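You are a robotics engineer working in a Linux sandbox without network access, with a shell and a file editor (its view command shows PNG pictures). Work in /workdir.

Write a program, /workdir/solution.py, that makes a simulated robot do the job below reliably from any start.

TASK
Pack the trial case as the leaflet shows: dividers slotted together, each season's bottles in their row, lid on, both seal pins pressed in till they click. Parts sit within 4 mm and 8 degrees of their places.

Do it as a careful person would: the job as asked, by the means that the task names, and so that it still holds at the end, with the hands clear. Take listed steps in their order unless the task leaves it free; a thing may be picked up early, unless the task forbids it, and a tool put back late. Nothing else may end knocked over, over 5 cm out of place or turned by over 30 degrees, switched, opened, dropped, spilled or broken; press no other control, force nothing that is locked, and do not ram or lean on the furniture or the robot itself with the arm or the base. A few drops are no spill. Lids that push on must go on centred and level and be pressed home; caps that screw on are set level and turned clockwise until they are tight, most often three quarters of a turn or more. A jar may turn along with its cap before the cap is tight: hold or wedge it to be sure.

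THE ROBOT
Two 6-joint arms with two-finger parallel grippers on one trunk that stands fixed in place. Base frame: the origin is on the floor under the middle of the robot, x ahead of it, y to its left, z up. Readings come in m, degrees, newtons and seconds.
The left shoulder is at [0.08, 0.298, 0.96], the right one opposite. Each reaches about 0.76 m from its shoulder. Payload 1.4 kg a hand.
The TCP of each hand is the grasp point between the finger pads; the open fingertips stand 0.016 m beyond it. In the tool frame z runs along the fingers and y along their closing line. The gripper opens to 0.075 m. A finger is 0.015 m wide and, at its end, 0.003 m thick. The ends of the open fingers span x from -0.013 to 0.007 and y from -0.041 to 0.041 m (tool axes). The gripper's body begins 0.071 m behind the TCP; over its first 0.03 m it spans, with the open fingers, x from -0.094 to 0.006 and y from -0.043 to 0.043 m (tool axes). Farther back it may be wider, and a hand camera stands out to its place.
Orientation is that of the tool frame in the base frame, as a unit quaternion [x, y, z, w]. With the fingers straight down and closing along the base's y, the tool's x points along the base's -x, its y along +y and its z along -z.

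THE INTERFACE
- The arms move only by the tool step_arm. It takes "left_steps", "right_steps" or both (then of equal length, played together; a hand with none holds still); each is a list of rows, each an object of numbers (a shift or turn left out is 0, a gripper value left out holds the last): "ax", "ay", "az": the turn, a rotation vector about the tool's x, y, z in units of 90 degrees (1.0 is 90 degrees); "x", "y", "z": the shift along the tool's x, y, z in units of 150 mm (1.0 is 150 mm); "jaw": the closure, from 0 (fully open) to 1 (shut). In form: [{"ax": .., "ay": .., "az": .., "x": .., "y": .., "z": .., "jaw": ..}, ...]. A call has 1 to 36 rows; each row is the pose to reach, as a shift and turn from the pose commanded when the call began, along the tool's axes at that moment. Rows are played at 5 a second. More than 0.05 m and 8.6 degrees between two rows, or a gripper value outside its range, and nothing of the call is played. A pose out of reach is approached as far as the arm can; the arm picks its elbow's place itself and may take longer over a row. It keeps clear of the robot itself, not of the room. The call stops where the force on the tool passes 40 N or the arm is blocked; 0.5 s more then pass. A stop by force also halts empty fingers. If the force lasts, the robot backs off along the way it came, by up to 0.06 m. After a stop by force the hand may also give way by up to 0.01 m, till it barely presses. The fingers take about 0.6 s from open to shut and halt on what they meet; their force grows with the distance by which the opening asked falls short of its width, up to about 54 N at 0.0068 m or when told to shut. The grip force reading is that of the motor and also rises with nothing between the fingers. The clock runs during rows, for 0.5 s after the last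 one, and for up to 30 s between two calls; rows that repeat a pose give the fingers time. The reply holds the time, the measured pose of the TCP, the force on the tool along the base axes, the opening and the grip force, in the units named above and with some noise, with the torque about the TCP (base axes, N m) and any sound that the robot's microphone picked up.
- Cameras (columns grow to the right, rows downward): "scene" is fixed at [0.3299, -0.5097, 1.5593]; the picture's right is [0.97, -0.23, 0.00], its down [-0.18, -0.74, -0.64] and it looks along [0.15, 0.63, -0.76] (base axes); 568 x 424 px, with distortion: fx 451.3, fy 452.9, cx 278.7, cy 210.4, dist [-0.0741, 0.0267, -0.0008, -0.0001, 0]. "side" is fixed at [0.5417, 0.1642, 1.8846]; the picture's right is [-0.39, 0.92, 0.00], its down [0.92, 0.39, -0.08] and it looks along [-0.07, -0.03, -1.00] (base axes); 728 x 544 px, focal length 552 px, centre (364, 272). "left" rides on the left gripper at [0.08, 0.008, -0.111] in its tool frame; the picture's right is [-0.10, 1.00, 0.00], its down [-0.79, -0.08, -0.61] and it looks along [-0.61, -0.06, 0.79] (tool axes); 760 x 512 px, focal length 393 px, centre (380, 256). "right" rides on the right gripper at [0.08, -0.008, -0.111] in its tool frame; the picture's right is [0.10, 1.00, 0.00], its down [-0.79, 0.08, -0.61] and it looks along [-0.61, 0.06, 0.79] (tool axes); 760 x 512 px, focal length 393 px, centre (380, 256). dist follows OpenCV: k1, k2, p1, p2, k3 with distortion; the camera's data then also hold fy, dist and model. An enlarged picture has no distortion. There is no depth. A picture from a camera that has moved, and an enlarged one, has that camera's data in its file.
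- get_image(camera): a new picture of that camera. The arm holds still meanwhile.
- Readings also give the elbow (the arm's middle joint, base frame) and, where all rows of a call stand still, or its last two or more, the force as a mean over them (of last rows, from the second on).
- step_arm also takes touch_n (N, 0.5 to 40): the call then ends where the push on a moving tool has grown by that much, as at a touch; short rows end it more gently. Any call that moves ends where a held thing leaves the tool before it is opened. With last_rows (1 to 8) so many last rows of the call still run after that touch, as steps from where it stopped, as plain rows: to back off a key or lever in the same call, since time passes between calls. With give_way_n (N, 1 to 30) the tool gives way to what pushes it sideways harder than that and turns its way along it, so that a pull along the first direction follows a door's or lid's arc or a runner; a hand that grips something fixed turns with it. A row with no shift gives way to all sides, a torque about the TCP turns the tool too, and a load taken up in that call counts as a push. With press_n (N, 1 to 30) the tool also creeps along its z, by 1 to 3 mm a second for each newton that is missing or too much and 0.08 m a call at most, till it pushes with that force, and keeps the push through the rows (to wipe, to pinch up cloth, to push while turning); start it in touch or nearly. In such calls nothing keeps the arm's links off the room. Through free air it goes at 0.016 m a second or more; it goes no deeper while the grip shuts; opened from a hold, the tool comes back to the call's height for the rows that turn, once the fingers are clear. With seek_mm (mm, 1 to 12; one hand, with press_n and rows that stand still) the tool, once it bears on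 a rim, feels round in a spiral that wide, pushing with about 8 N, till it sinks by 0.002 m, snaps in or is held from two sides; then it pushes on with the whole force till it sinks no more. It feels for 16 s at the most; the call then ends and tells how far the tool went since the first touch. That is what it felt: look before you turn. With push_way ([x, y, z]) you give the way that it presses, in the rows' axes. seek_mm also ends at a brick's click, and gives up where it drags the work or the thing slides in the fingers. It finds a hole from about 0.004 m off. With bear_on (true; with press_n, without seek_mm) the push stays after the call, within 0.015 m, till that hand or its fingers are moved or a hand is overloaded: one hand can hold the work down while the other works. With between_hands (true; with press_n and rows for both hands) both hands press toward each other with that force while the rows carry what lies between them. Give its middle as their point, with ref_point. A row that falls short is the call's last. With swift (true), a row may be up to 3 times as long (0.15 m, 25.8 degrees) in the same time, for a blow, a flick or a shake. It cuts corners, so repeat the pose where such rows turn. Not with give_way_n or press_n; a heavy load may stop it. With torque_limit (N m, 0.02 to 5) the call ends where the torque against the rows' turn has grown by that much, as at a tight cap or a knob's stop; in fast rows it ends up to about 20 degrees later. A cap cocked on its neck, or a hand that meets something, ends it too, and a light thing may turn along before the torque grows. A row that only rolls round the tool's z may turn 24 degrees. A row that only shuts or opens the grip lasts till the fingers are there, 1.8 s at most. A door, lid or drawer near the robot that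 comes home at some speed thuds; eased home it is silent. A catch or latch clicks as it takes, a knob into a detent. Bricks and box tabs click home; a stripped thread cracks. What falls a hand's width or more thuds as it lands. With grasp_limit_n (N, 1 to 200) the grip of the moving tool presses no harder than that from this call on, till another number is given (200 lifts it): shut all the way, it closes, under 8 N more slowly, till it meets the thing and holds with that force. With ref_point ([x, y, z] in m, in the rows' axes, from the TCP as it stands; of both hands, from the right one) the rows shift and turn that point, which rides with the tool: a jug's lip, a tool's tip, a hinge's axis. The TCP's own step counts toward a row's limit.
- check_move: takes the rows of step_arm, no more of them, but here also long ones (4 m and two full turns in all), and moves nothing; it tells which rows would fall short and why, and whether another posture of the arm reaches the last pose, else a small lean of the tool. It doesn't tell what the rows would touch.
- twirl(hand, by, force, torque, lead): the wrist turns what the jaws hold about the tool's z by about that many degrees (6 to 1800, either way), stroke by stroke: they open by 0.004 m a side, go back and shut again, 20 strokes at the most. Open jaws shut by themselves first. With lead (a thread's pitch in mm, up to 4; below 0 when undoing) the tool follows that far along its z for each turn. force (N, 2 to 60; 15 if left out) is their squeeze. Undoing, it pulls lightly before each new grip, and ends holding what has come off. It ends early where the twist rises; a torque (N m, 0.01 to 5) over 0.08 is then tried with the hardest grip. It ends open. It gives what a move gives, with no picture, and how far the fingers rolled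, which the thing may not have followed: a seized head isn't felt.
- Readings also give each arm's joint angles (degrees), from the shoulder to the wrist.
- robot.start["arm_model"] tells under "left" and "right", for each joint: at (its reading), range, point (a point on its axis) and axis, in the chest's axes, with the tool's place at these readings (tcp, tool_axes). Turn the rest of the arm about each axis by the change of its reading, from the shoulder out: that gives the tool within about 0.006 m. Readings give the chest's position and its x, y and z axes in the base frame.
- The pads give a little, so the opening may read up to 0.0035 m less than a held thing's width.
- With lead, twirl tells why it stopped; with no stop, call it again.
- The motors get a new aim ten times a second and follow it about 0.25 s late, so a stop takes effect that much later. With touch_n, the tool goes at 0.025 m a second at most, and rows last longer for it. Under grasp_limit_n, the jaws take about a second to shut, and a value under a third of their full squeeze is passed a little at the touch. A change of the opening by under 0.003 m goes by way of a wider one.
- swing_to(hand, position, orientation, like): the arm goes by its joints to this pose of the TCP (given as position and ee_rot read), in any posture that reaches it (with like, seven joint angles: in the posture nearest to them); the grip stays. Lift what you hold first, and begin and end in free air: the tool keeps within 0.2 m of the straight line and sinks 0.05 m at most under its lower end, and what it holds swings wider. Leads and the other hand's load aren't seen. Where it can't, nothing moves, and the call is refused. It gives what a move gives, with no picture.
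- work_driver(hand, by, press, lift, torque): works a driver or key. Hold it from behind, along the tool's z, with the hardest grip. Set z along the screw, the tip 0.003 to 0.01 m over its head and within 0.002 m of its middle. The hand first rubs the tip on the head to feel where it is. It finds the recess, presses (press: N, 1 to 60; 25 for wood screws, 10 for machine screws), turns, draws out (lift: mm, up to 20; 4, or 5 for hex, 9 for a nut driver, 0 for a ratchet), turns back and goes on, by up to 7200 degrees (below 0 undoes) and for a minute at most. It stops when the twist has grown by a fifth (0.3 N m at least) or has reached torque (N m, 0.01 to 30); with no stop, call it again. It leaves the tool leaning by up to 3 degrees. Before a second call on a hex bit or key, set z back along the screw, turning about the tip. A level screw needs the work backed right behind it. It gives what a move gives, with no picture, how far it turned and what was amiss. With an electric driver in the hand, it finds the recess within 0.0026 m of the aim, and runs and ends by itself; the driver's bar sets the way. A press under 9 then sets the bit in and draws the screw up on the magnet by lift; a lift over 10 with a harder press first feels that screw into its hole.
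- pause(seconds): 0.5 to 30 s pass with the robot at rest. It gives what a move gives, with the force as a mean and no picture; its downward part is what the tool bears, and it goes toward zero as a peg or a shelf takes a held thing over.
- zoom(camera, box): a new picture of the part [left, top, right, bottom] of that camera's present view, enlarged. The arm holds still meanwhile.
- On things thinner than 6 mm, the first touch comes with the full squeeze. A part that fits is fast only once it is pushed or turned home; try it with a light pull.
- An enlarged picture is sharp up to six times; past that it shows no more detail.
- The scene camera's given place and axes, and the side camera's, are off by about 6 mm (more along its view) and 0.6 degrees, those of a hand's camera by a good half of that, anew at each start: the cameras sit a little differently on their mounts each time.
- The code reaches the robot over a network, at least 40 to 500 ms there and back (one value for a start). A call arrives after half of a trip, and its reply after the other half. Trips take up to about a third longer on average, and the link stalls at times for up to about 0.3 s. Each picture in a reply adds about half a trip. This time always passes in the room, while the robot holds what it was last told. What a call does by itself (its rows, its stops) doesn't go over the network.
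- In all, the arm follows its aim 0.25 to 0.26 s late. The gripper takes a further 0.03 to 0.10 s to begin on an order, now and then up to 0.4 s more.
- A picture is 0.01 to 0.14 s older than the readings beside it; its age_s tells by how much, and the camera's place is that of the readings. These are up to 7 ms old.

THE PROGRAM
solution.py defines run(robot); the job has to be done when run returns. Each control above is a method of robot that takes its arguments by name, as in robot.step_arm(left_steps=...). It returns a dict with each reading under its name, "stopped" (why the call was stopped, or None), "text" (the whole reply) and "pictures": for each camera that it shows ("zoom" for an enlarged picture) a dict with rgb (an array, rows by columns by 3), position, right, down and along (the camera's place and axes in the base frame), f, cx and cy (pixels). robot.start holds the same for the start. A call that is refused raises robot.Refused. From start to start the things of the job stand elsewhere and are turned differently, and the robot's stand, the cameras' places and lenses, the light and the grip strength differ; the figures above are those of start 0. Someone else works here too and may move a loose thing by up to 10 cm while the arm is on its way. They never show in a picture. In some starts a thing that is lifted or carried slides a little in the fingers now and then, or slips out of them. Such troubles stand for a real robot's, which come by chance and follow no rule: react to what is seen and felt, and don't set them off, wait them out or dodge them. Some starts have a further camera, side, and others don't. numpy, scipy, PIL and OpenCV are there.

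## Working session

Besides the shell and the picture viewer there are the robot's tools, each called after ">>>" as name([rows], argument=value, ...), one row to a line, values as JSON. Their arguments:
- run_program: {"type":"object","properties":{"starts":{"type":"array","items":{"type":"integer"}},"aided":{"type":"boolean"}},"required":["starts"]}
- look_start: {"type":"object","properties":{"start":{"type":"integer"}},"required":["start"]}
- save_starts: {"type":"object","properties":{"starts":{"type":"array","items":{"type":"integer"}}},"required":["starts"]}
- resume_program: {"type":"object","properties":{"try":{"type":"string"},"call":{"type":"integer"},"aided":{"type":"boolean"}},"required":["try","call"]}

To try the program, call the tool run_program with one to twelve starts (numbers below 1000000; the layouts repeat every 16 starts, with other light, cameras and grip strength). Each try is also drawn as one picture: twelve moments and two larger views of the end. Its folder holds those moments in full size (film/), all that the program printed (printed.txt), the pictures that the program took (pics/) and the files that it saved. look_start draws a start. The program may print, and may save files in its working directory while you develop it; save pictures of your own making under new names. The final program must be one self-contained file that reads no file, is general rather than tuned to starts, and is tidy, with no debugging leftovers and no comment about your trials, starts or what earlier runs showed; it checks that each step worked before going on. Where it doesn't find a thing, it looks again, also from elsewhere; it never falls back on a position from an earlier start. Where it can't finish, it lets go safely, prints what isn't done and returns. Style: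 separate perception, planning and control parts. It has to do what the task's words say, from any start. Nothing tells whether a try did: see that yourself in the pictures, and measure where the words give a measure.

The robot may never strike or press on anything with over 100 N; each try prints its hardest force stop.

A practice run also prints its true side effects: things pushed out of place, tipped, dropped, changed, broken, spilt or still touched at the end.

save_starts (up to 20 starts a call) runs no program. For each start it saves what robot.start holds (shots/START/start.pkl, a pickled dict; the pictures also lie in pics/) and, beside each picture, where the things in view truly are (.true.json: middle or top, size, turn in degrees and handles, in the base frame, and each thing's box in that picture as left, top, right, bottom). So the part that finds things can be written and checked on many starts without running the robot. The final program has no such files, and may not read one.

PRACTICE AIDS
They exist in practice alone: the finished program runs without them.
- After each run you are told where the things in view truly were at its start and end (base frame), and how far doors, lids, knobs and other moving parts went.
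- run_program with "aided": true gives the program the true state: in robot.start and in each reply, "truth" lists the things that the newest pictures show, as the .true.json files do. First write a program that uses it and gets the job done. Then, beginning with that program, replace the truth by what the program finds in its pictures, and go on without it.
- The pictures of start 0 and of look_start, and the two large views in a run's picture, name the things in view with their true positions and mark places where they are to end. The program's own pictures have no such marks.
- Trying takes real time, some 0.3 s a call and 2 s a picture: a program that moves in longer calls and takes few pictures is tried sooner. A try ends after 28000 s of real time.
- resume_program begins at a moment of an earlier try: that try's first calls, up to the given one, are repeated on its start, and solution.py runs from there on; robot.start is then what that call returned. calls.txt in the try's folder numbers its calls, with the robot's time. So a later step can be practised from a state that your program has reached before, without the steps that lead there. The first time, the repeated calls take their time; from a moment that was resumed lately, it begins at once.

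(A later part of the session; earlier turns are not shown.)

```bash
cd /workdir && cat src/j_job.py
```

```text
# ======================================================================================
# The job
# ======================================================================================


class Job:
    ASIDES = np.zeros((2, 3)), 1.5 * MM * circle(4), 2.5 * MM * circle(3), -2.5 * MM * circle(3)

    def __init__(self, robot):
        self.robot = robot
        readings = dict(robot.start)
        self.arms = [Arm(robot, side, readings) for side in ("left", "right")]
        self.parts = []
        self.planner = Planner(self.arms, self.parts)
        self.case = None
        self.shut_in = {}
        self.last_seen = None  # the part that went astray last
        self.scene_pose = View(robot.start["pictures"]["scene"]).pose

    def first(self, kind):
        return next(part for part in self.parts if part.kind is kind)

    def open_steps(self):
        return PACKING_ORDER[sum(part.packed for part in self.parts):]

    def wanted(self):
        """How many parts of each kind and colour are yet to be found."""
        return (collections.Counter(step[:2] for step in PACKING_ORDER)
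                - collections.Counter((part.kind, part.colour) for part in self.parts))

    # ---- Getting about

    def travel(self, arm, goal, opening=None):
        """Takes the hand to the goal over all things, after parking the other hand if that is in the way."""
        if np.allclose(arm.tool, goal):
            return
        other, way = self.planner.other(arm), self.planner.route(arm, goal)
        if not other.load and self.planner.apart(arm, np.array(way + [shifted(goal, -0.08 * EZ)]), other.tool).min() < 0.05:
            other.follow(self.planner.route(other, self.planner.aloft(other)))
            way = self.planner.route(arm, goal)
        arm.follow(way, opening)

    def park(self, *arms):
        for arm in arms:
            goal = self.planner.aloft(arm)
            if norm(arm.tool[:3, 3] - goal[:3, 3]) > 0.05:
                self.travel(arm, goal)

    # ---- Looking

    def scene_view(self):
        self.park(*self.arms)
        view = View(self.robot.get_image(camera="scene")["pictures"]["scene"])
        view.pose = self.scene_pose
        return view

    def learn(self, arm, view, method=fit_edges):
        """Improves the arm's calibration if the view shows the case well."""
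        tool = view.pose @ inverse(arm.mount)
        lids = [part for part in self.parts if part.kind is LID and part.packed]
        fit = fit_camera(view, Part(CLOSED_CASE if lids else CASE, self.case.frame), tool,
                         arm.calibration.doubt(view.reading), self.planner.blocks(self.case, *lids), method)
        if fit.matched < 60 or fit.support < 0.62:
            return False
        arm.calibration.learn(view.reading, fit.twist, fit.covariance)
        arm.set_camera(view, nudged(tool, fit.twist), fit.covariance)
        return True

    def look(self, arm):
        """A picture from the hand's camera, with the other hand masked out, and placed by the case if that shows."""
        view, other = arm.look(), self.planner.other(arm)
        for body in gripper_bodies(other.side, other.opening):
            view.hide(carry(other.tool, body))
        for middle, radius in zip(*self.planner.balls(other, other.tool, other.opening)):
            if radius:
                view.hide(middle + radius * circle(8) @ view.pose[:3, :3].T)
        self.learn(arm, view)
        return view

    def look_at(self, places, distances, count=1):
        """So many views of each place, by the hands that get there best."""
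        stations = [station for place in places for station in self.planner.overview(place, distances, count)]
        views = []
        for arm, tool in sorted(stations, key=lambda station: station[0].side):
            self.park(self.planner.other(arm))
            self.travel(arm, tool, 6 * MM)
            views.append(self.look(arm))
        return views

    def look_around(self, xs=(-0.12, 0.12), ys=(-0.52, -0.26, 0, 0.3), count=1):
        """Views that cover the bench about the case."""
        return self.look_at(carry(self.case.frame, [(x, y, 0) for y in ys for x in xs]), (0.38,), count)

    def look_again(self):
        """Views of a wider stretch of the bench, from other places and sides."""
        return self.look_around((-0.16, 0.08), (-0.6, -0.39, -0.14, 0.15, 0.42), 2)

    def sight(self, part, arms, doubt, pivot=None):
        """Measures the part's frame with the cameras of these arms. False if they show that it isn't there."""
        views = [self.look(arm) for arm in arms]
        if part.kind is PIN:
            views = [arm.close_up(view, part.middle) for arm, view in zip(arms, views)]
        for width in (1, 2.5):
            frame = locate(part, views, width * doubt, self.planner.blocks(part), pose(part.middle) if pivot is None else pivot)
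            if frame is not None:
                part.frame = frame
                return True
        return False

    # ---- Finding everything

    def case_sightings(self):
        """Matches for the case, each with its view: from the scene camera, then from the hands held high."""
        def match(view):
            return *find_by_outline(CASE, [view], range(-20, 21, 5)), view

        views = View(self.robot.start["pictures"]["scene"]), self.scene_view()
        yield from sorted(map(match, views), key=lambda found: -found[1].merit)
        for yaw, arm in itertools.product((-20, -45, 5), self.arms):
            self.park(self.planner.other(arm))
            self.travel(arm, self.planner.aloft(arm, yaw, 0.24, 55), 6 * MM)
            yield match(arm.look())

    def calibrate(self, arm):
        """Learns the camera's mount and the arm's errors from a round of pictures of the case."""
        views = []
        for tool, opening in zip(self.planner.calibration_poses(arm, self.case, 7), itertools.cycle((75, 6, 40))):
            self.travel(arm, tool, opening * MM)
            views.append(arm.look())
        arm.mount = fit_mount(arm.side, arm.mount, views[:5])
        for first in range(len(views)):
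            arm.calibration = Calibration(arm.linkage)
            waiting = views[first:] + views[:first]
            for view in waiting * 2:
                if view in waiting and self.learn(arm, arm.placed(view), search_edges):
                    waiting.remove(view)
            if len(waiting) < 3:
                return views
        raise Mishap(f"the {arm.side} hand's camera doesn't find the case")

    def calibrate_both(self):
        """Calibrates the arms on the case, and brings its place into line with their readings. Gives their views."""
        left, right = self.arms
        left_views = self.calibrate(left)
        shift = left.calibration.take_stand_shift()
        for part in self.parts:
            part.frame = shifted(part.frame, -shift)
        self.scene_pose = shifted(self.scene_pose, -shift)
        self.park(left)
        right_views = self.calibrate(right)
        self.park(right)
        return [*map(left.placed, left_views), *map(right.placed, right_views)]

    def get_ready(self):
        """Finds the case and the leaflet behind it, and calibrates the arms. Gives the views that this took."""
        for self.case, fit, view in self.case_sightings():
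            if fit.support > 0.35:
                behind = carry(self.case.frame, [(0.12, -0.3, 0), (0.35, 0.2, 0)])
                self.parts[:] = self.case, find_by_outline(LEAFLET, [view], range(-21, 22, 3), area=behind)[0]
                with contextlib.suppress(Mishap):
                    return self.calibrate_both()
                for arm in self.arms:
                    arm.calibration = Calibration(arm.linkage)
        raise Mishap("the case isn't to be found")

    def find_stand(self, kind, area, views):
        """Finds the rack or the pin holder in the views, to which it adds more if need be."""
        for more in (list, self.look_again):
            views += more()
            part, fit = find_by_outline(kind, views, range(-10, 11, 5), self.planner.blocks(), area)
            if fit.support > 0.42:
                self.parts.append(part)
                return True
        return False

    def survey(self):
        """Finds everything on the bench."""
        earlier, views, scene = self.get_ready(), self.look_around(), self.scene_view()
        fit = fit_camera(scene, self.case, scene.pose, spread(7, 0.6), method=search_edges)
        scene.pose = self.scene_pose = nudged(scene.pose, fit.twist)
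        leaflet = self.first(LEAFLET)
        leaflet.frame, _ = fit_part(leaflet, best_views(leaflet, views + [scene], 4), ON_BENCH, method=search_edges)
        if not self.find_stand(RACK, BENCH_AREA, views + [scene]):
            raise Mishap("the dividers aren't to be found")
        self.find_stand(HOLDER, carry(self.case.frame, [(-0.2, -0.05, 0), (-0.1, 0.05, 0)]), views + [scene])
        self.parts += [Part(kind, self.first(RACK).frame @ pose((x * MM, 0, 6 * MM))) for x, kind in RACK_SLOTS]
        self.find_lid(views + [scene])
        self.parts += find_by_colour(self.wanted(), earlier + views, self.parts)
        if self.wanted():
            self.search()
        self.planner.ground = Delaunay([part.frame[:2, 3] for part in self.parts])
        self.shut_in = self.planner.shut_in(self.case)

    def find_lid(self, views):
        lid, fit = find_by_outline(LID, views, range(0, 180, 7), self.planner.blocks())
        if fit.support > 0.45:
            self.parts.append(lid)

    def find_parts(self, views):
        """Finds what it can of the wanted parts: at their place in the case, in their stand or on the bench."""
        for kind, colour in self.wanted():
            places = [self.case.frame @ place for *step, place in self.open_steps()[:1] if step == [kind, colour]]
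            places += self.planner.resting_places(Part(kind, np.eye(4))) if kind in STANDS else []
            if places:
                part, fit = find_among(kind, places, views, self.planner.blocks())
                if fit.support > 0.72 and (not colour or shows_colour(part, colour, views)):
                    self.parts.append(Part(kind, part.frame, colour))
        if self.wanted()[LID, None]:
            self.find_lid(views + [self.scene_view()])
        self.parts += find_by_colour(self.wanted(), views, self.parts)

    def search(self):
        """Looks for the wanted parts: where one was last seen, then all over the bench, then from still more sides."""
        lost, views = self.last_seen, []
        places = [np.r_[lost.middle[:2], BENCH]] if lost else []
        for more in (lambda: self.look_at(places, (0.32, 0.38), 3), self.look_around, self.look_again):
            views += more()
            if views:
                self.find_parts(views)
            if not self.wanted():
                break
        self.last_seen = None

    # ---- Moving a part

    def grasp(self, move):
        arm, part, kind = move.arm, move.part, move.part.kind
        if not np.isfinite(move.cost):
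            raise Missing(part, "is out of reach")
        self.travel(arm, self.planner.approach_view(move), kind.width + kind.slack)
        if not self.sight(part, [arm], spread(kind.scatter, (0.5, 0.5, 3 + 5 * lean_of(part.frame)))):
            raise Missing(part, "isn't where it was")
        tool = part.frame @ move.approach
        if norm(twist_to(arm.tool, tool) * [1, 1, 0, 0.1, 0.1, 0.1]) > 25 * MM:
            self.travel(arm, shifted(tool, 45 * MM * EZ))
        arm.hover(shifted(tool, 24 * MM * EZ), 2 * MM)
        if not arm.settle(tool):
            raise Missing(part, "isn't free to be taken")
        arm.set_fingers(0)
        if not max(kind.width - 4 * MM, MM) < arm.opening < kind.width + 2 * MM:
            arm.set_fingers(kind.width + kind.slack)
            raise Missing(part, "isn't between the fingers")
        arm.load = part
        arm.hold = nudged(np.eye(4), twist_to(inverse(tool) @ arm.tool, np.eye(4)) * [1, 0, 1, 0, 1, 0]) @ move.hold

    def release(self, arm):
        arm.relax()
        kind, arm.load = arm.load.kind, None
        arm.set_fingers(kind.width + min(kind.slack, 14 * MM))
        arm.rise(40 * MM)

    def measure_hold(self, arm, viewers):
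        """Measures how the load sits in the fingers. Tells whether it shows."""
        shows = self.sight(arm.load, viewers, spread((4, 1, 4), (0.5, 5, 0.5)), arm.tool @ pose(7 * MM * EZ))
        arm.hold = inverse(arm.tool) @ arm.load.frame
        return shows

    def place(self, move):
        """Sets the load down at the goal while the other hand watches from the side, and looks where it has got to."""
        arm, other, part, kind = move.arm, self.planner.other(move.arm), move.part, move.part.kind
        viewers = [arm, other] if kind is PIN else [other, arm]

        def tool(height):
            return shifted(move.goal, height * EZ) @ inverse(arm.hold)

        self.travel(arm, tool(kind.rise + 5 * MM))
        self.travel(other, self.planner.side_view(other, part.frame[:3, 3]), FULL_OPENING)
        for attempt, asides in enumerate(self.ASIDES):
            if not self.measure_hold(arm, viewers):
                raise Mishap(f"the {kind.name} doesn't show in the fingers")
            if move.final and self.planner.clearance(arm, tool(0)[None], arm.opening) < -MM:
                raise Mishap(f"the {kind.name} has turned too far in the fingers")
            arm.hover(tool(kind.rise), 2.5 * MM)
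            seated = arm.insert(tool(0), asides, kind.force * (1 + 0.25 * attempt))
            if seated and kind is PIN:
                arm.relax()
                seated = self.measure_hold(arm, viewers) and part.rests_at(move.goal)
            if seated:
                self.release(arm)
                if not self.sight(part, viewers, spread(2, 1)):
                    raise Missing(part, "isn't where it was set down")
                return
            arm.follow(between(arm.tool, tool(kind.rise + 5 * MM), 10 * MM))
        raise Mishap(f"the {kind.name} doesn't go in")

    def seal(self, pin, goal):
        """Takes the pin that stands in its hole in the steadiest grip, and presses it in."""
        move = self.planner.first_move(pin, goal)
        self.grasp(move)
        move.arm.press_home()
        self.release(move.arm)
        if not (self.sight(pin, [move.arm], spread(2, 1.5)) or pin.clicked):
            raise Missing(pin, "has left its hole")
        if not (pin.clicked or pin.rests_at(goal) and pin.frame[2, 3] < goal[2, 3] - MM):
            raise Mishap("the pin didn't click")
        pin.frame = goal

    def draw_near(self, lid, arm, tool, shift):
        """Slides the lid toward the robot with a finger on its top; it has to be found again afterwards."""
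        self.travel(arm, shifted(tool, 20 * MM * EZ), DRAG_OPENING)
        self.forget(lid)
        arm.lower(shifted(tool, -8 * MM * EZ), 2.5, 8 * MM)
        arm.slide(shift, 5.5)
        arm.rise(60 * MM)

    def forget(self, part):
        self.parts.remove(part)
        self.last_seen = part

    def early_move(self):
        """A move that fetches a part from behind the case while that is still easy, if there is one."""
        for part, later in self.shut_in.items():
            if part in self.parts and self.planner.pick_strain(part) < later - 1:
                place = next(place for _, colour, place in self.open_steps() if colour == part.colour)
                move = self.planner.first_move(part, self.case.frame @ place, self.planner.resting_places(part), False)
                if np.isfinite(move.cost):
                    return move
        return None

    def advance(self):
        """Makes the next move of the packing order."""
        kind, colour, place = self.open_steps()[0]
        goal = self.case.frame @ place
        if self.last_seen or self.wanted()[kind, colour]:
            self.search()
        parts = [part for part in self.parts if part.kind is kind and part.colour == colour and not part.packed]
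        if not parts:
            raise Mishap(f"no {kind.name} is to be found")
        parts = [part for part in parts if norm((part.middle - goal[:3, 3])[:2]) < 30 * MM] or parts
        part = parts[0]
        if not part.rests_at(goal):
            move = self.early_move() or self.planner.next_move(parts, goal)
            drag = kind is LID and self.planner.pick_strain(part) > 3.4 and self.planner.drag(part)
            if drag:
                self.draw_near(part, *drag)
                return
            part = move.part
            self.grasp(move)
            self.shut_in.pop(part, None)
            move.arm.rise(30 * MM)
            self.place(move)
            if not move.final:
                return
        if kind is PIN:
            self.seal(part, goal)
        if not part.rests_at(goal):
            raise Mishap(f"the {kind.name} isn't seated")
        part.packed = True

    def recover(self, mishap):
        """Frees the hands, and forgets the place of a part that has gone astray."""
        if isinstance(mishap, Missing):
            self.forget(mishap.part)
        for arm in self.arms:
            if arm.load:
                self.place(self.planner.way_out(arm))

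    def pack(self):
        """Works through the packing order, and tries again after mishaps till a step has taken too many moves."""
        tries, mishap = collections.Counter(), None
        while self.open_steps():
            tries[len(self.open_steps())] += 1
            if max(tries.values()) > 10:
                raise mishap or Mishap("the moves lead nowhere")
            try:
                if mishap:
                    self.recover(mishap)
                mishap = None
                self.advance()
            except Mishap as trouble:
                mishap = trouble

    def let_go(self, arm):
        """Lowers the load by feel at a resting place, and opens the fingers."""
        tool = self.planner.way_out(arm).goal @ inverse(arm.hold)
        self.travel(arm, shifted(tool, arm.load.kind.rise * EZ))
        arm.lower(tool, 3, 10 * MM)
        self.release(arm)

    def withdraw(self):
        """Frees the hands and parks them."""
        for arm in self.arms * 2:
            with contextlib.suppress(Mishap):
                if arm.load:
                    self.let_go(arm)
                self.park(arm)


def run(robot):
    job = Job(robot)
    try:
        job.survey()
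        job.pack()
    except Mishap as mishap:
        print(f"Stopped: {mishap}.")
    job.withdraw()
    undone = [f"{colour or ''} {kind.name}".strip() for kind, colour, _ in job.open_steps()]
    print(f"Not packed: {', '.join(undone)}." if undone else "The case is packed and sealed.")
```

```bash
cd /workdir && cat src/h_control.py
```

```text
# ======================================================================================
# Control
# ======================================================================================


class Mishap(Exception):
    """A step went wrong; it may be tried again."""


class Missing(Mishap):
    """A part isn't where it should be, and has to be looked for."""

    def __init__(self, part, what):
        super().__init__(f"the {part.kind.name} {what}")
        self.part = part


class Arm:
    """One arm with its gripper and camera. Tool frames are true ones; readings and commands are the motors' own."""

    ROCKING = np.outer([0.7, -0.7, 0.6, -0.5, 0.4, -0.3, 0.2, -0.1, 0], [0.8, 1, -1, 1, 1, 1]) * DEG

    def __init__(self, robot, side, readings):
        self.robot, self.side, self.readings = robot, side, readings
        self.linkage = Linkage(robot.start, side)
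        self.calibration = Calibration(self.linkage)
        self.command = self.reading
        self.mount = inverse(self.reading) @ View(robot.start["pictures"][side]).pose
        self.load = None
        self.hold = np.eye(4)

    def read(self, name):
        return self.readings[f"{self.side}_{name}"]

    @property
    def reading(self):
        return pose(self.read("position"), Rotation.from_quat(self.read("ee_rot")).as_matrix())

    @property
    def tool(self):
        return self.calibration.true(self.reading)

    @property
    def opening(self):
        return self.read("width")

    @property
    def load_points(self):
        """Points on the held part's bulk, in the tool frame."""
        return carry(self.hold, self.load.kind.bulk)

    @property
    def weight(self):
        return self.load.kind.weight if self.load else 0.0

    @property
    def push(self):
        """The force with which hand and load bear down."""
        return self.read("wrist_force")[2] + self.weight

    def aim(self, tools):
        return self.linkage.within_reach(self.calibration.aim(tools))

    def bearing(self, readings, force):
        """The commands at which the arm comes to these readings while it bears down with a force."""
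        return self.linkage.within_reach(nudged(readings, (self.weight - force) * self.linkage.give(readings)))

    def play(self, commands, opening=None):
        """Sends the commanded frames as rows, and notes what became of the load."""
        frames = [self.command, *commands]
        frames = [frame for a, b in zip(frames, frames[1:]) for frame in between(a, b, 48 * MM, 8.4 * DEG)] + frames[-1:]
        for first in range(0, len(frames), 36):
            chunk = np.array(frames[first:first + 36])
            steps = inverse(self.command) @ chunk
            numbers = np.c_[steps[:, :3, 3] / 0.15, rotvec(steps[:, :3, :3]) / (90 * DEG)]
            rows = [dict(zip(("x", "y", "z", "ax", "ay", "az"), row)) for row in numbers.tolist()]
            if opening is not None:
                rows[0]["jaw"] = float(np.clip(1 - opening / FULL_OPENING, 0, 1))
            try:
                reply = self.robot.step_arm(**{f"{self.side}_steps": rows})
            except self.robot.Refused as refusal:
                raise Mishap(f"the {self.side} arm refused a move: {refusal}") from refusal
            self.readings.update(reply)
            self.command = self.reading if reply["stopped"] else chunk[-1]
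            part = self.load
            if part and self.opening < 0.25 * part.kind.width:
                self.load = None
                raise Missing(part, "left the fingers")
            if part:
                part.frame = self.tool @ self.hold
                part.clicked |= any(sound in str(reply.get("heard")) for sound in ("snap", "click"))
            if reply["stopped"]:
                raise Mishap(f"the {self.side} arm {reply['stopped']}")

    def follow(self, tools, opening=None):
        """Moves through free air."""
        aims = self.aim(np.array(tools))
        self.play(self.bearing(aims, 0), opening)
        lag = twist_to(self.reading, aims[-1])
        if norm(lag[:3]) > 14 * MM or norm(lag[3:]) > 3 * DEG:
            self.command = self.reading

    def head_for(self, tool, step=10 * MM):
        """Goes straight for the frame, allowing for how far the arm now rests off its command."""
        goal = self.linkage.within_reach(nudged(self.command, twist_to(self.reading, self.aim(tool))))
        self.play(between(self.command, goal, step, 3 * DEG))

    def miss(self, tool):
        """How far the hand is off the frame. Its height matters less."""
        return norm(twist_to(self.tool, tool) * [1, 1, 0.5, 0.08, 0.08, 0.08])

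    def settle(self, tool):
        """Brings the hand onto the frame by small corrections, unless it meets something. Tells if it got there."""
        for _ in range(5):
            if self.miss(tool) > 1.3 * MM and self.push < 7:
                self.head_for(tool, 6 * MM)
        return self.miss(tool) < 5.5 * MM

    def hover(self, tool, tolerance=1.3 * MM):
        """Brings the hand onto the frame in free air. Rocking the joints, less and less, cancels their friction."""
        self.head_for(tool)
        command = self.bearing(self.aim(tool), 0)
        for _ in range(3):
            if self.miss(tool) > tolerance:
                self.play(self.linkage.within_reach(self.linkage.tools(self.linkage.joints(command) + self.ROCKING)))
                command = self.linkage.within_reach(nudged(command, twist_to(self.reading, self.aim(tool))))

    def rise(self, height):
        self.follow(between(self.tool, shifted(self.tool, height * EZ), 10 * MM))

    def relax(self):
        """Takes the strain out of the arm where it is."""
        self.play(between(self.command, self.bearing(self.reading, self.weight), 15 * MM))

    def lower(self, tool, force, stage):
        """Goes down past the frame in stages, till something bears the hand. Gives the height that is left."""
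        for _ in range(14):
            left = self.tool[2, 3] - tool[2, 3]
            self.head_for(pose(tool[:3, 3] + max(left - stage, -4 * MM) * EZ, self.tool[:3, :3]), 5 * MM)
            left = self.tool[2, 3] - tool[2, 3]
            if left < -MM or self.push > min(force, 1.8 + 0.8 * max(left, 0) / MM):
                break
        return left

    def insert(self, tool, asides, force):
        """Lowers the load into its seat, and tells if it went in.

        Where it catches at the mouth, it is tried a little aside; where it binds deeper in, it is left to find its way.
        """
        mouth = self.load.kind.mouth
        for aside in asides:
            seat = shifted(tool, aside)
            self.hover(shifted(seat, (mouth + 5 * MM) * EZ))
            for _ in range(3):
                height = self.lower(seat, force, min(14 * MM, 0.4 * mouth))
                if height < 4.5 * MM:
                    return True
                if height > 0.65 * mouth:
                    break
                self.relax()
                seat = shifted(self.tool, (tool - self.tool)[2, 3] * EZ)
            self.rise(max(mouth - height, 0) + 4 * MM)
        return False

    def press_home(self):
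        """Bears straight down on the load, harder and harder till it clicks."""
        seat = self.reading
        for _ in range(10):
            drift = twist_to(self.reading, seat) * [1, 1, 0, 1, 1, 1]
            self.play([nudged(self.command, 0.7 * drift - 3.5 * self.linkage.give(seat))])
            if self.load.clicked or self.push > 28 or seat[2, 3] - self.reading[2, 3] > 9 * MM:
                break

    def slide(self, shift, force):
        """Draws the fingertips along while they bear down with a force."""
        way = [self.reading] * 3 + between(self.reading, shifted(self.reading, shift), 6 * MM)
        self.play(self.bearing(np.array(way), force))
        self.relax()

    def set_fingers(self, opening):
        self.play([self.command], opening)

    def look(self):
        view = View(self.robot.get_image(camera=self.side)["pictures"][self.side])
        view.reading, view.opening = self.reading, self.opening
        return self.placed(view)

    def close_up(self, view, point):
        """An enlarged picture about a point of the view that the hand has just taken."""
        half = view.size / 2 / np.clip(norm(view.eye - point) / 0.07, 1, 6)
        middle = np.clip(view.project(point), half, view.size - half)
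        frame = np.r_[middle - half, middle + half].astype(int).tolist()
        near = View(self.robot.zoom(camera=self.side, box=frame)["pictures"]["zoom"])
        scale = near.f / view.f
        near.pose, near.covariance = view.pose, view.covariance
        near.hidden = cv2.warpAffine(view.hidden, np.c_[scale * np.eye(2), near.centre - scale * view.centre],
                                     near.size.tolist(), flags=cv2.INTER_NEAREST)
        return near

    def placed(self, view):
        """The hand's view with its true camera pose and with the gripper masked out."""
        tool, doubt = self.calibration.true(view.reading), self.calibration.doubt(view.reading)
        self.set_camera(view, tool, doubt @ doubt.T)
        view.hidden[:] = 0
        for body in gripper_bodies(self.side, view.opening):
            view.hide(carry(tool, body))
        return view

    def set_camera(self, view, tool, covariance):
        view.pose = tool @ self.mount
        carried = twist_map(tool[:3, 3], pose(view.eye))
        view.covariance = carried @ covariance @ carried.T
```

```bash
cd /workdir && cat src/g_planning.py
```

```text
# ======================================================================================
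# Planning: clearance, routes, viewpoints and grips
# ======================================================================================


@dataclass
class Move:
    """One pick and place."""
    cost: float
    part: Part = None
    arm: object = None
    approach: np.ndarray = None  # the tool in the part's frame, before the fingers shut
    hold: np.ndarray = None  # the part in the tool's frame, once they have
    goal: np.ndarray = None
    final: bool = True

    def __lt__(self, other):
        return self.cost < other.cost


class Planner:
    """Chooses poses and ways for the arms among the parts, which it shares with the job."""

    def __init__(self, arms, parts):
        self.arms = arms
        self.parts = parts
        self.ground = None  # triangles between the things as first found, where there is sure to be bench

    def other(self, arm):
        return next(other for other in self.arms if other is not arm)

    def blocks(self, *ignored):
        return [CHEST] + [block for part in self.parts if part not in ignored for block in part.blocks]

    @staticmethod
    def balls(arm, tools, opening):
        hand, hand_radii = hand_balls(arm.side, opening)
        links, link_radii = arm.linkage.balls(tools)
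        return np.concatenate([carry(tools, hand), links], -2), np.r_[hand_radii, link_radii]

    def gap(self, middles, radii, *ignored):
        """For each row of balls, the least distance to the bench and all that stands on it (0.05 m at most)."""
        least = np.minimum((middles[..., 2] - radii).min(-1) - BENCH + 2 * MM, 0.05)
        low = middles[..., 2] - radii < BENCH + 0.13
        rows, low_radii = np.nonzero(low)[0], np.broadcast_to(radii, low.shape)[low]
        for block in self.blocks(*ignored):
            if block.half.max() > 0.15:
                least = np.minimum(least, (block.distance(middles) - radii).min(-1))
            else:
                np.minimum.at(least, rows, block.distance(middles[low]) - low_radii)
        return least

    def clearance(self, arm, tools, opening, *ignored):
        return self.gap(*self.balls(arm, tools, opening), arm.load, *ignored)

    def apart(self, arm, tools, other_tool):
        """How far the arm, at each of these tool frames, keeps from the other arm."""
        middles, radii = self.balls(arm, tools, FULL_OPENING)
        others, other_radii = self.balls(self.other(arm), other_tool, FULL_OPENING)
        return np.min([(norm(middles - middle) - radii - radius).min(-1)
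                       for middle, radius in zip(others, other_radii)], axis=0)

    def raised(self, arm, tools, extra):
        """The tool frames, lifted till the hand and its load pass over everything on the bench."""
        middles, radii = self.balls(arm, tools, arm.opening)
        lack = BENCH + 0.145 + extra - (middles[..., 2] - radii).min(-1)
        if arm.load:
            lack = np.maximum(lack, BENCH + 0.125 + extra - carry(tools, arm.load_points)[..., 2].min(-1))
        return shifted(tools, np.maximum(lack, 0)[..., None] * EZ)

    def detour(self, arm, goal, radius, extra):
        """Up, in to a radius about the arm's foot, round by the joints, out again and down."""
        ends = self.raised(arm, np.array([arm.tool, goal]), extra)
        out = (ends[:, :3, 3] - arm.linkage.foot) * [1, 1, 0]
        surplus = np.maximum(norm(out) - max(radius, norm(out).min()), 0)
        joints = arm.linkage.joints(arm.aim(shifted(ends, -surplus[:, None] * unit(out))))
        swing = arm.linkage.tools(np.linspace(*joints, int(np.ptp(joints, axis=0).max() / (3 * DEG)) + 2))
        swing = self.raised(arm, arm.calibration.true(swing), extra)
        return (between(arm.tool, ends[0], 25 * MM) + paced([ends[0], *swing, ends[1]]) + [ends[1]]
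                + between(ends[1], goal, 20 * MM))

    def route(self, arm, goal):
        """Tool frames that lead from where the hand is to the goal, clear of all things."""
        def room(way):
            way = arm.calibration.true(arm.aim(np.array(way)))
            gaps = [self.clearance(arm, way, arm.opening), self.apart(arm, way, self.other(arm).tool) - 0.03]
            if arm.load:
                gaps.append(self.gap(carry(way, arm.load_points), 0.0, arm.load))
            gaps = np.min(gaps, axis=0)
            return gaps.min() - min(gaps[0] - 2 * MM, gaps[-1] - 2 * MM, 15 * MM)

        ways = []
        for radius, extra in ((0.55, 0), (0.42, 0), (0.3, 0.03), (0.55, 0.07)):
            ways.append(self.detour(arm, goal, radius, extra))
            if room(ways[-1]) > 0:
                return ways[-1]
        return max(ways, key=room)

    @staticmethod
    def aloft(arm, yaw=60, height=0.08, tilt=10):
        """A tool frame high up near the arm's foot, headed outward by the yaw. The defaults park the hand."""
        yaw = yaw * np.sign(arm.linkage.foot[1])
        return pose(arm.linkage.foot + rot(yaw * DEG * EZ) @ [0.235 + 0.15 * np.sin(tilt * DEG), 0, height], hand_axes(yaw, tilt))

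    def viewpoints(self, arm, target, distances, tilts=(0, 10, 20, 30)):
        """Comfortable tool frames from which the hand's camera has the target in clear view."""
        axes = np.array([hand_axes(yaw, tilt) for yaw in range(-135, 136, 15) for tilt in tilts])
        tools = np.concatenate([pose(target - axes @ (CAMERA + distance * GAZE), axes) for distance in distances])
        ahead = tools[:, 0, 3] > CHEST.frame[0, 3] + CHEST.half[0] + 0.04
        tools = tools[ahead & (arm.linkage.ease(arm.calibration.aim(tools)) > 0.4)]
        return tools[self.clearance(arm, tools, FULL_OPENING) > 0.03]

    def calibration_poses(self, arm, case, count):
        """High viewpoints of the case that tell most about the arm's errors, in a handy order."""
        tools = self.viewpoints(arm, carry(case.frame, 0.05 * EZ), (0.25, 0.3, 0.35, 0.42), (0, 12, 24, 36))
        tools = tools[tools[:, 2, 3] > BENCH + 0.16]
        slopes = inverse(spread(1, 0.25)) @ arm.calibration.slopes(tools)
        covariance, chosen = arm.calibration.covariance, []
        for _ in range(count):
            expected = slopes @ covariance @ np.swapaxes(slopes, 1, 2) + np.eye(6)
            best = np.argmax(np.linalg.slogdet(expected)[1] - 8 * norm(tools[:, :3, 3] - case.frame[:3, 3]))
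            covariance = covariance - covariance @ slopes[best].T @ inverse(expected[best]) @ slopes[best] @ covariance
            chosen.append(tools[best])
            slopes[best] = 0
        return sorted(chosen, key=lambda tool: arm.linkage.joints(tool)[5])

    def screened(self, tools, target, *ignored):
        """From which of the tool frames something hides the target from the hand's camera."""
        eyes = carry(tools, [CAMERA])[:, 0]
        return np.any([block.screens(target, eyes, 3 * MM) for block in self.blocks(*ignored)
                       if block.distance(target) > 5 * MM], axis=0)

    def overview(self, target, distances, count=1):
        """Arms and tool frames that look at a place: the first steeply and squarely, the others from other sides."""
        options = []
        for arm in self.arms:
            tools = self.viewpoints(arm, target, distances)
            tools = tools[tools[:, 2, 3] > BENCH + 0.16]
            costs = (lean_of(tools @ pose(axes=FINGERS_DOWN)) + 0.3 * np.abs(arm.linkage.joints(tools)[:, 5])
                     + norm(target - arm.linkage.foot) + 2 * self.screened(tools, target + 0.02 * EZ))
            options += zip(costs, itertools.repeat(arm), tools)
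        chosen = []
        while options and len(chosen) < count:
            chosen.append(min(options, key=lambda option: option[0])[1:])
            options = [option for option in options if norm((option[2] - chosen[-1][1])[:3, :3] @ GAZE) > 0.55]
        return chosen

    def approach_view(self, move):
        """A tool frame from which the hand sees the part that it is to take: right over the grip if that will do."""
        arm, part = move.arm, move.part
        over = shifted(part.frame @ move.approach, 45 * MM * EZ)
        tools = np.concatenate([over[None], self.viewpoints(arm, part.middle, (0.2, 0.25))])
        target = carry(part.frame @ inverse(move.hold), 7 * MM * EZ) - 5 * MM * EZ
        costs = norm(arm.linkage.joints(tools) - arm.linkage.joints(over)) + 10 * self.screened(tools, target, part)
        return tools[np.argmin(costs)]

    def side_view(self, arm, target):
        """A tool frame from which the arm sees the target past the other hand, and across that hand's line of sight."""
        holder = self.other(arm)
        tools = np.concatenate([arm.tool[None], self.viewpoints(arm, target, (0.26, 0.32, 0.4), (10, 20, 30, 40))])
        sights = carry(tools, [CAMERA])[:, 0] - target
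        middles, radii = self.balls(holder, holder.tool, holder.opening)
        bulk = middles[radii > 0] - target
        blocked = (norm(np.cross(unit(sights)[:, None], bulk)) < radii[radii > 0] + 0.03) & (sights @ bulk.T > 0)
        costs = (3 * norm(sights) + 3 * (blocked.any(1) | self.screened(tools, target, holder.load))
                 + 2 * np.abs(unit(sights)[:, 2] - 0.6) - 1.5 * np.sqrt(np.abs(unit(sights) @ holder.tool[:3, 1]))
                 + 20 * (1 + np.sum(unit(sights) * (tools[:, :3, :3] @ GAZE), 1))
                 + 100 * np.maximum(0.08 - self.apart(arm, tools, holder.tool), 0))
        costs[0] -= 0.25
        return tools[np.argmin(costs)]

    def strain(self, arm, part, tools, steadiness):
        """How awkward it is to hold the part with the tool at each frame and to lift it: infinite if it can't be done.

        Steadiness weighs how far the wrist is from standing over the TCP, which makes it yield sideways to a push.
        """
        shape, tools = tools.shape[:-2], tools.reshape(-1, 4, 4)
        costs = np.full(len(tools), np.inf)
        usable = np.flatnonzero((arm.linkage.ease(tools) > -0.5) & (tools[:, 2, 2] < -0.2))
        aims = arm.calibration.aim(tools[usable])
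        eases = np.array([arm.linkage.ease(shifted(aims, lift * EZ)) for lift in (0, part.kind.mouth, part.kind.rise)])
        reached = np.all(eases.T > [0.1, -0.1, -0.35], 1)
        usable, aims, ease = usable[reached], aims[reached], eases.min(0)[reached]
        middles, radii = self.balls(arm, tools[usable], part.kind.width + part.kind.slack)
        room = np.min([self.gap(middles + lift * MM * EZ, radii, part) for lift in (0, 15, 35, 70)], axis=0)
        wrist = (arm.linkage.joints(aims) - arm.linkage.limits.mean(1))[:, 4:] / DEG
        slant = np.arccos(aims[:, 2, :3] @ unit(arm.linkage.crossing))
        posture = steadiness * slant ** 2 + np.sum((wrist / [90, 180]) ** 2, 1)
        costs[usable] = np.where(room > 2 * MM, posture + 3 * np.exp(-ease / 0.3) + 4 * np.exp(-room / (5 * MM)), np.inf)
        return costs.reshape(shape)

    def grip_options(self, part, frames, steadiness, swivels=(0,)):
        """For each frame of the part, and each grip of each arm: the least strain, and the tool frame that has it."""
        options = []
        for frame, arm in itertools.product(frames, self.arms):
            tools = frame @ part.kind.symmetries @ part.kind.grips[:, None]
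            tools = np.concatenate([nudged(tools, np.r_[0, 0, 0, swivel * DEG * EZ]) for swivel in swivels], 1)
            costs = self.strain(arm, part, tools, steadiness) + np.repeat(np.abs(swivels) / 40, len(part.kind.symmetries))
            options.append((costs.min(1), tools[np.arange(len(tools)), costs.argmin(1)]))
        costs, tools = zip(*options)
        return np.reshape(costs, (len(frames), -1)), np.reshape(tools, (len(frames), -1, 4, 4))

    def first_move(self, part, goal, rests=(), direct=True):
        """The first of up to three moves that take the part to the goal by way of the rests, with the cost of all."""
        pick_costs, picks = self.grip_options(part, [part.frame, *rests], 1, part.kind.swivels)
        place_costs, places = self.grip_options(part, [goal, *rests], 3)
        legs = (pick_costs[:, None] + place_costs).min(-1)
        legs[:, 1:] = 0.6 * legs[:, 1:] + 1
        onward = (legs[1:] + np.r_[0, legs[1:, 0]]).min(1)
        totals = legs[0] + np.r_[0 if direct else np.inf, onward]
        stop = np.argmin(totals)
        best = np.argmin(pick_costs[0] + place_costs[stop])
        side, grip = divmod(best, len(part.kind.grips))
        hold = inverse(part.kind.grips[grip])
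        return Move(totals[stop], part, self.arms[side], inverse(part.frame) @ picks[0, best], hold,
                    places[stop, best] @ hold, stop == 0)

    def free_spots(self, part, count):
        """Frames on the bench with room for the part, where both arms reach best."""
        spots = grid(*BENCH_AREA, 20 * MM, BENCH)
        spots = spots[self.ground.find_simplex(spots[:, :2]) >= 0]
        room = np.min([block.distance(spots + 10 * MM * EZ) for block in self.blocks(part)], axis=0)
        room -= max(norm(block.frame[:2, 3]) + block.half[:2].max() for block in part.kind.blocks)
        reach = np.array([norm((spots - arm.linkage.foot)[:, :2]) for arm in self.arms])
        worth = np.where(room > 25 * MM, 2 * np.minimum(room, 0.07) - reach.max(0) - reach.min(0), -np.inf)
        frames = []
        while np.isfinite(worth.max()) and len(frames) < count:
            frames.append(pose(spots[np.argmax(worth)]))
            worth[norm(spots - frames[-1][:3, 3]) < 0.07] = -np.inf
        return frames

    def resting_places(self, part):
        """Frames at which the part may stand for a while: in its stand, or on the bench."""
        if part.kind not in STANDS:
            return self.free_spots(part, 8)
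        stand, places = STANDS[part.kind]
        frames = [other.frame @ pose(np.array(place) * MM) for other in self.parts if other.kind is stand for place in places]
        taken = np.array([other.frame[:3, 3] for other in self.parts if other.kind is not stand and other is not part])
        return [frame for frame in frames if norm(taken - frame[:3, 3]).min() > 20 * MM]

    def lying_places(self, part):
        """Frames at which a round part may lie on the bench."""
        if part.kind.probes is None:
            return []
        return [spot @ frame for spot in self.free_spots(part, 2) for frame in resting_frames(part.kind)[2::2]]

    def next_move(self, parts, goal):
        """The easiest move that brings one of the parts to the goal, or nearer to it."""
        kind = parts[0].kind
        move = min(self.first_move(part, goal) for part in parts)
        if move.cost > (9 if kind is LID else 4):
            move = min(self.first_move(part, goal, self.resting_places(part)) for part in parts)
        if move.cost > 9 and kind.probes is not None:
            move = self.first_move(move.part, goal, self.resting_places(move.part) + self.lying_places(move.part))
        return move

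    def drag(self, lid):
        """The arm, tool frame and shift that draw the lid nearer, or None.

        Only a pad has the grip for it, so the hand is rolled: one finger lies on the lid, the other hangs beside it.
        """
        arm = min(self.arms, key=lambda arm: norm(lid.middle - arm.linkage.foot))
        shifts = np.vstack([length * circle(24) for length in (0.03, 0.05, 0.075)])
        room = self.gap(carry(lid.frame, lid.kind.bulk) + 0.8 * shifts[:, None] + 10 * MM * EZ, 0.0, lid)
        shift = shifts[np.argmin(norm(lid.middle + shifts - arm.linkage.foot) + 10 * np.maximum(11 * MM - room, 0))]
        hands = np.array([pose(axes=hand_axes(yaw, tilt)) @ spins(roll) @ pose(-PAD_CORNER * [1, np.sign(roll), 1])
                          for yaw in range(-90, 91, 10) for tilt in (60, 65) for roll in (-70, -55, 55, 70)])
        spots = carry(lid.frame, [(x * MM, y * MM, 55.5 * MM) for x in (-58, 58) for y in (-82, 82)])
        tools = np.concatenate([shifted(hands, spot) for spot in spots])
        margins = [1.5 * self.clearance(arm, shifted(tools, 12 * MM * EZ), DRAG_OPENING)]
        for way in (shifted(tools, share * shift) for share in (0, 0.5, 1)):
            margins += [self.clearance(arm, way, DRAG_OPENING, lid), 0.025 * arm.linkage.ease(arm.calibration.aim(way))]
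        margins = np.min(margins, axis=0)
        return (arm, tools[margins.argmax()], shift) if margins.max() > 6 * MM else None

    def way_out(self, arm):
        """A move that frees the hand of its load: at a resting place, or else lying on the bench."""
        part = arm.load
        rests = self.resting_places(part)
        goals = np.array(rests + self.lying_places(part))[:, None] @ part.kind.symmetries
        costs = self.strain(arm, part, goals @ inverse(arm.hold), 3)
        costs[len(rests):] += 5
        return Move(costs.min(), part, arm, hold=arm.hold, goal=goals.reshape(-1, 4, 4)[costs.argmin()], final=False)

    def pick_strain(self, part):
        return self.grip_options(part, [part.frame], 1, part.kind.swivels)[0].min()

    def shut_in(self, case):
        """The bottles and pins that will be hard to get at once the case stands full, each with that strain."""
        lid = Part(LID, case.frame @ LID_PLACE)
        later = Planner(self.arms, [part for part in self.parts if part.kind.grips is None] + [lid])
        strains = {part: later.pick_strain(part) for part in self.parts if part.kind.probes is not None
                   and not part.packed and norm(part.frame[:3, 3] - case.frame[:3, 3]) < 0.27}
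        return {part: strain for part, strain in strains.items() if strain > 3}


def paced(frames, step=42 * MM, turn=7.5 * DEG):
    """The way through the frames, in even strides that are as long as a row may be."""
    twists = [twist_to(a, b) for a, b in zip(frames, frames[1:])]
    marks = np.cumsum([0] + [max(norm(twist[:3]) / step, norm(twist[3:]) / turn, 1e-6) for twist in twists])
    places = np.interp(np.linspace(0, marks[-1], int(marks[-1]) + 2)[1:], marks, np.arange(len(frames))) - 1e-9
    return [nudged(frames[int(place)], place % 1 * twists[int(place)]) for place in places]
```

```bash
cd /workdir && cat src/a_geometry.py src/b_shapes.py
```

```text
"""Packs the trial case: dividers, bottles by season, lid and seal pins.

The arms' readings are too coarse for this job, so every fine move is steered by the hands' cameras:
edge models of the fingers, the case and the parts are fitted to their pictures.

Parts of the file: geometry, models, perception, planning, control, the job.
"""
import collections
import contextlib
import itertools
from dataclasses import dataclass, field

import cv2
import numpy as np
from scipy.spatial import Delaunay
from scipy.spatial.transform import Rotation

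# ======================================================================================
# Geometry
# ======================================================================================

MM = 0.001
DEG = np.pi / 180
EX, EY, EZ = np.eye(3)
inverse = np.linalg.inv


def rot(vector):
    return Rotation.from_rotvec(np.reshape(vector, (-1, 3))).as_matrix().reshape(np.shape(vector) + (3,))


def rotvec(matrix):
    return Rotation.from_matrix(matrix).as_rotvec()


def norm(v):
    return np.linalg.norm(v, axis=-1)


def unit(v):
    return v / np.maximum(norm(v), 1e-12)[..., None]


def wrap(angle, period=2 * np.pi):
    return (angle + period / 2) % period - period / 2


def pose(position=(0, 0, 0), axes=np.eye(3)):
    frame = np.zeros(np.broadcast_shapes(np.shape(position)[:-1], axes.shape[:-2]) + (4, 4))
    frame[..., :3, :3], frame[..., :3, 3], frame[..., 3, 3] = axes, position, 1
    return frame


def carry(frame, points):
    """The points as placed by a frame, or by each of a stack of frames."""
    origin = frame[:3, 3] if frame.ndim == 2 else frame[..., None, :3, 3]
    return np.asarray(points, float) @ np.swapaxes(frame[..., :3, :3], -1, -2) + origin


def shifted(frame, shift):
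    return pose(frame[..., :3, 3] + shift, frame[..., :3, :3])


def nudged(frame, twist):
    """The frame shifted by twist[:3] and turned about its origin by twist[3:], in its parent's axes."""
    return pose(frame[..., :3, 3] + twist[..., :3], rot(twist[..., 3:]) @ frame[..., :3, :3])


def swung(frame, pivot, twist):
    """The frame as it goes along with a pivot frame that is nudged in its own axes."""
    return pivot @ nudged(np.eye(4), twist) @ inverse(pivot) @ frame


def twist_to(frame, goal):
    """The twist that nudges the frame onto the goal."""
    return np.r_[goal[:3, 3] - frame[:3, 3], rotvec(goal[:3, :3] @ frame[:3, :3].T)]


def between(frame, goal, step, turn=7 * DEG):
    """Frames from one to the other (which is the last), no more than a step and a turn apart."""
    twist = twist_to(frame, goal)
    count = int(max(norm(twist[:3]) / step, norm(twist[3:]) / turn)) + 1
    return list(nudged(frame, np.arange(1, count + 1)[:, None] / count * twist))


def lean_of(frame):
    return np.arccos(np.clip(frame[..., 2, 2], -1, 1))


def spread(shift, turn):
    """Standard deviations of a twist as a matrix, from millimetres and degrees (one or three of each)."""
    return np.diag(np.r_[np.broadcast_to(shift, 3) * MM, np.broadcast_to(turn, 3) * DEG])


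def twist_map(origin, frame):
    """The matrix that gives a twist about a point as a twist about the frame, in the frame's axes."""
    back = frame[:3, :3].T
    return np.block([[back, back @ np.cross(frame[:3, 3] - origin, np.eye(3))], [np.zeros((3, 3)), back]])


def corners(low, high):
    return np.array(list(itertools.product(*zip(low, high))), float)


def circle(count):
    angle = np.arange(count) * 2 * np.pi / count
    return np.c_[np.cos(angle), np.sin(angle), np.zeros(count)]


def spins(degrees):
    """Frames turned about the z axis."""
    return pose(axes=rot(np.multiply.outer(np.asarray(degrees) * DEG, EZ)))


def grid(low, high, step, z):
    x, y = np.meshgrid(np.arange(low[0], high[0], step), np.arange(low[1], high[1], step))
    return np.c_[x.ravel(), y.ravel(), np.full(x.size, z)]


@dataclass
class Block:
    """A box about its own frame. Its upright edges are rounded by the radius, up to a cylinder."""
    frame: np.ndarray
    half: np.ndarray
    radius: float = 0.0

    def moved(self, frame):
        return Block(frame @ self.frame, self.half, self.radius)

    def distance(self, points):
        beyond = np.abs(carry(inverse(self.frame), points)) - self.half

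        def outside(a, b):
            return np.hypot(np.maximum(a, 0), np.maximum(b, 0)) + np.minimum(np.maximum(a, b), 0)

        return outside(outside(beyond[..., 0] + self.radius, beyond[..., 1] + self.radius) - self.radius, beyond[..., 2])

    def screens(self, eye, points, margin=0.0):
        """Which of the points it hides from the eye."""
        back = inverse(self.frame)
        points = carry(back, points)
        sight = carry(back, eye) - points
        faces = np.array([-1, 1])[:, None, None] * (self.half + margin)
        reach = (faces - points) / np.where(np.abs(sight) < 1e-9, 1e-9, sight)
        enter, leave = reach.min(0).max(-1), reach.max(0).min(-1)
        return (enter < leave) & (leave > 0) & (enter < 1)


def box(corner_a, corner_b):
    """A block between two corners given in millimetres."""
    return Block(pose(np.add(corner_a, corner_b) / 2 * MM), np.abs(np.subtract(corner_a, corner_b)) / 2 * MM)


def cylinder(radius, low, high):
    """An upright round block, from millimetres."""
    return Block(pose((low + high) / 2 * MM * EZ), np.array([radius, radius, (high - low) / 2]) * MM, radius * MM)
# ======================================================================================
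# Models: outlines
# ======================================================================================


class Shape:
    """Points along a body's edges, each with the normals of its two faces. It is built in millimetres."""

    def __init__(self, step=4):
        self.step = step
        self.rows = np.zeros((0, 13))
        self.solids = []

    def add(self, points, tangents, face_a, face_b, radius=0):
        columns = np.broadcast_arrays(points * MM, tangents, face_a, face_b)
        self.rows = np.vstack([self.rows, np.c_[np.hstack(columns), np.full(len(points), radius * MM)]])

    def line(self, start, end, face_a, face_b, radius=0):
        span = np.subtract(end, start)
        length = norm(span) - 2 * radius
        count = max(1, round(length / self.step))
        along = radius + (np.arange(count) + 0.5) / count * length
        self.add(start + along[:, None] * unit(span), unit(span), face_a, face_b, radius)

    def box(self, corner_a, corner_b, radius=0):
        ends = np.sort([corner_a, corner_b], axis=0)
        for (i, j, k), a, b in itertools.product(((0, 1, 2), (1, 2, 0), (2, 0, 1)), (0, 1), (0, 1)):
            tips = np.zeros((2, 3))
            tips[:, i], tips[:, j], tips[:, k] = ends[:, i], ends[a, j], ends[b, k]
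            self.line(*tips, (2 * a - 1) * np.eye(3)[j], (2 * b - 1) * np.eye(3)[k], radius)
        self.fill(*ends, inset=0.6 * radius + 0.1)

    def fill(self, corner_a, corner_b, inset=0.1):
        """Adds a box that hides edges."""
        low, high = np.sort([corner_a, corner_b], axis=0)
        self.solids.append(box(low + inset, high - inset))

    def hole(self, middle, radius):
        out = circle(int(4.4 * radius))
        self.add(middle + radius * out, np.cross(EZ, out), EZ, EZ)

    def outline(self, eye):
        """The edge points that show from the eye, and their tangents. A rounded edge shows only as a contour."""
        points, tangents, face_a, face_b, radius = np.split(self.rows, [3, 6, 9, 12], axis=1)
        sight = eye - points
        sees_a, sees_b = np.sum(face_a * sight, 1) > 0, np.sum(face_b * sight, 1) > 0
        keep = np.where(radius[:, 0] > 0, sees_a != sees_b, sees_a | sees_b)
        across = unit(np.cross(tangents, sight))
        sign = np.where(np.sum(across * (face_a + face_b), 1, keepdims=True) < 0, -1, 1)
        points = points + radius * (sign * across - face_a - face_b)
        for solid in self.solids:
            keep &= ~solid.screens(eye, points)
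        return points[keep], (sign * tangents)[keep]


class Round:
    """A body turned about its z axis; the profile lists (radius, height) in millimetres from the foot up."""

    def __init__(self, profile, step=2.5):
        self.profile = np.array(profile) * MM
        self.step = step * MM

    def outline(self, eye):
        """The contour as seen from the eye, with tangents."""
        ends = np.vstack([self.profile[0] * [0, 1], self.profile, self.profile[-1] * [0, 1]])
        faces = unit(np.diff(ends, axis=0)[:, ::-1] * [1, -1])
        toward, away = unit(eye * [1, 1, 0]), max(norm(eye[:2]), 1e-6)
        points, outward, tangents = [], [], []
        for i, (radius, height) in enumerate(self.profile):
            out = circle(max(8, int(2 * np.pi * radius / self.step)))
            ring = radius * out + height * EZ
            below, above = (face[0] * out + face[1] * EZ for face in faces[i:i + 2])
            keep = np.sum(below * (eye - ring), 1) * np.sum(above * (eye - ring), 1) < 0
            points.append(ring[keep])
            outward.append((below + above)[keep])
            tangents.append(np.cross(EZ, out)[keep])
        for low, high, face in zip(self.profile, self.profile[1:], faces[1:]):
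            cosine = (low[0] - face[1] * (eye[2] - low[1]) / max(face[0], 1e-6)) / away
            count = int(norm(high - low) / self.step + 0.4)
            for sign in (-1, 1) if abs(cosine) < 1 and count else ():
                plane = np.array([cosine * toward + sign * np.sqrt(1 - cosine ** 2) * np.cross(EZ, toward), EZ])
                points.append((low + (np.arange(count)[:, None] + 0.5) / count * (high - low)) @ plane)
                outward.append(np.tile(face @ plane, (count, 1)))
                tangents.append(np.tile(unit(high - low) @ plane, (count, 1)))
        points, outward, tangents = np.vstack(points), np.vstack(outward), np.vstack(tangents)
        sight = eye - points
        tangents = tangents * np.where(np.sum(np.cross(tangents, sight) * outward, 1, keepdims=True) < 0, -1, 1)
        heights = np.linspace(self.profile[0, 1], self.profile[-1, 1], 50)
        share = (heights - points[:, 2:]) / np.where(np.abs(sight[:, 2:]) < 1e-6, 1e-6, sight[:, 2:])
        distance = norm(points[:, None, :2] + share[..., None] * sight[:, None, :2])
        radii = np.interp(heights, self.profile[:, 1], self.profile[:, 0])
        free = ~np.any((share > 0) & (distance < radii - 0.2 * MM), axis=1)
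        return points[free], tangents[free]
```

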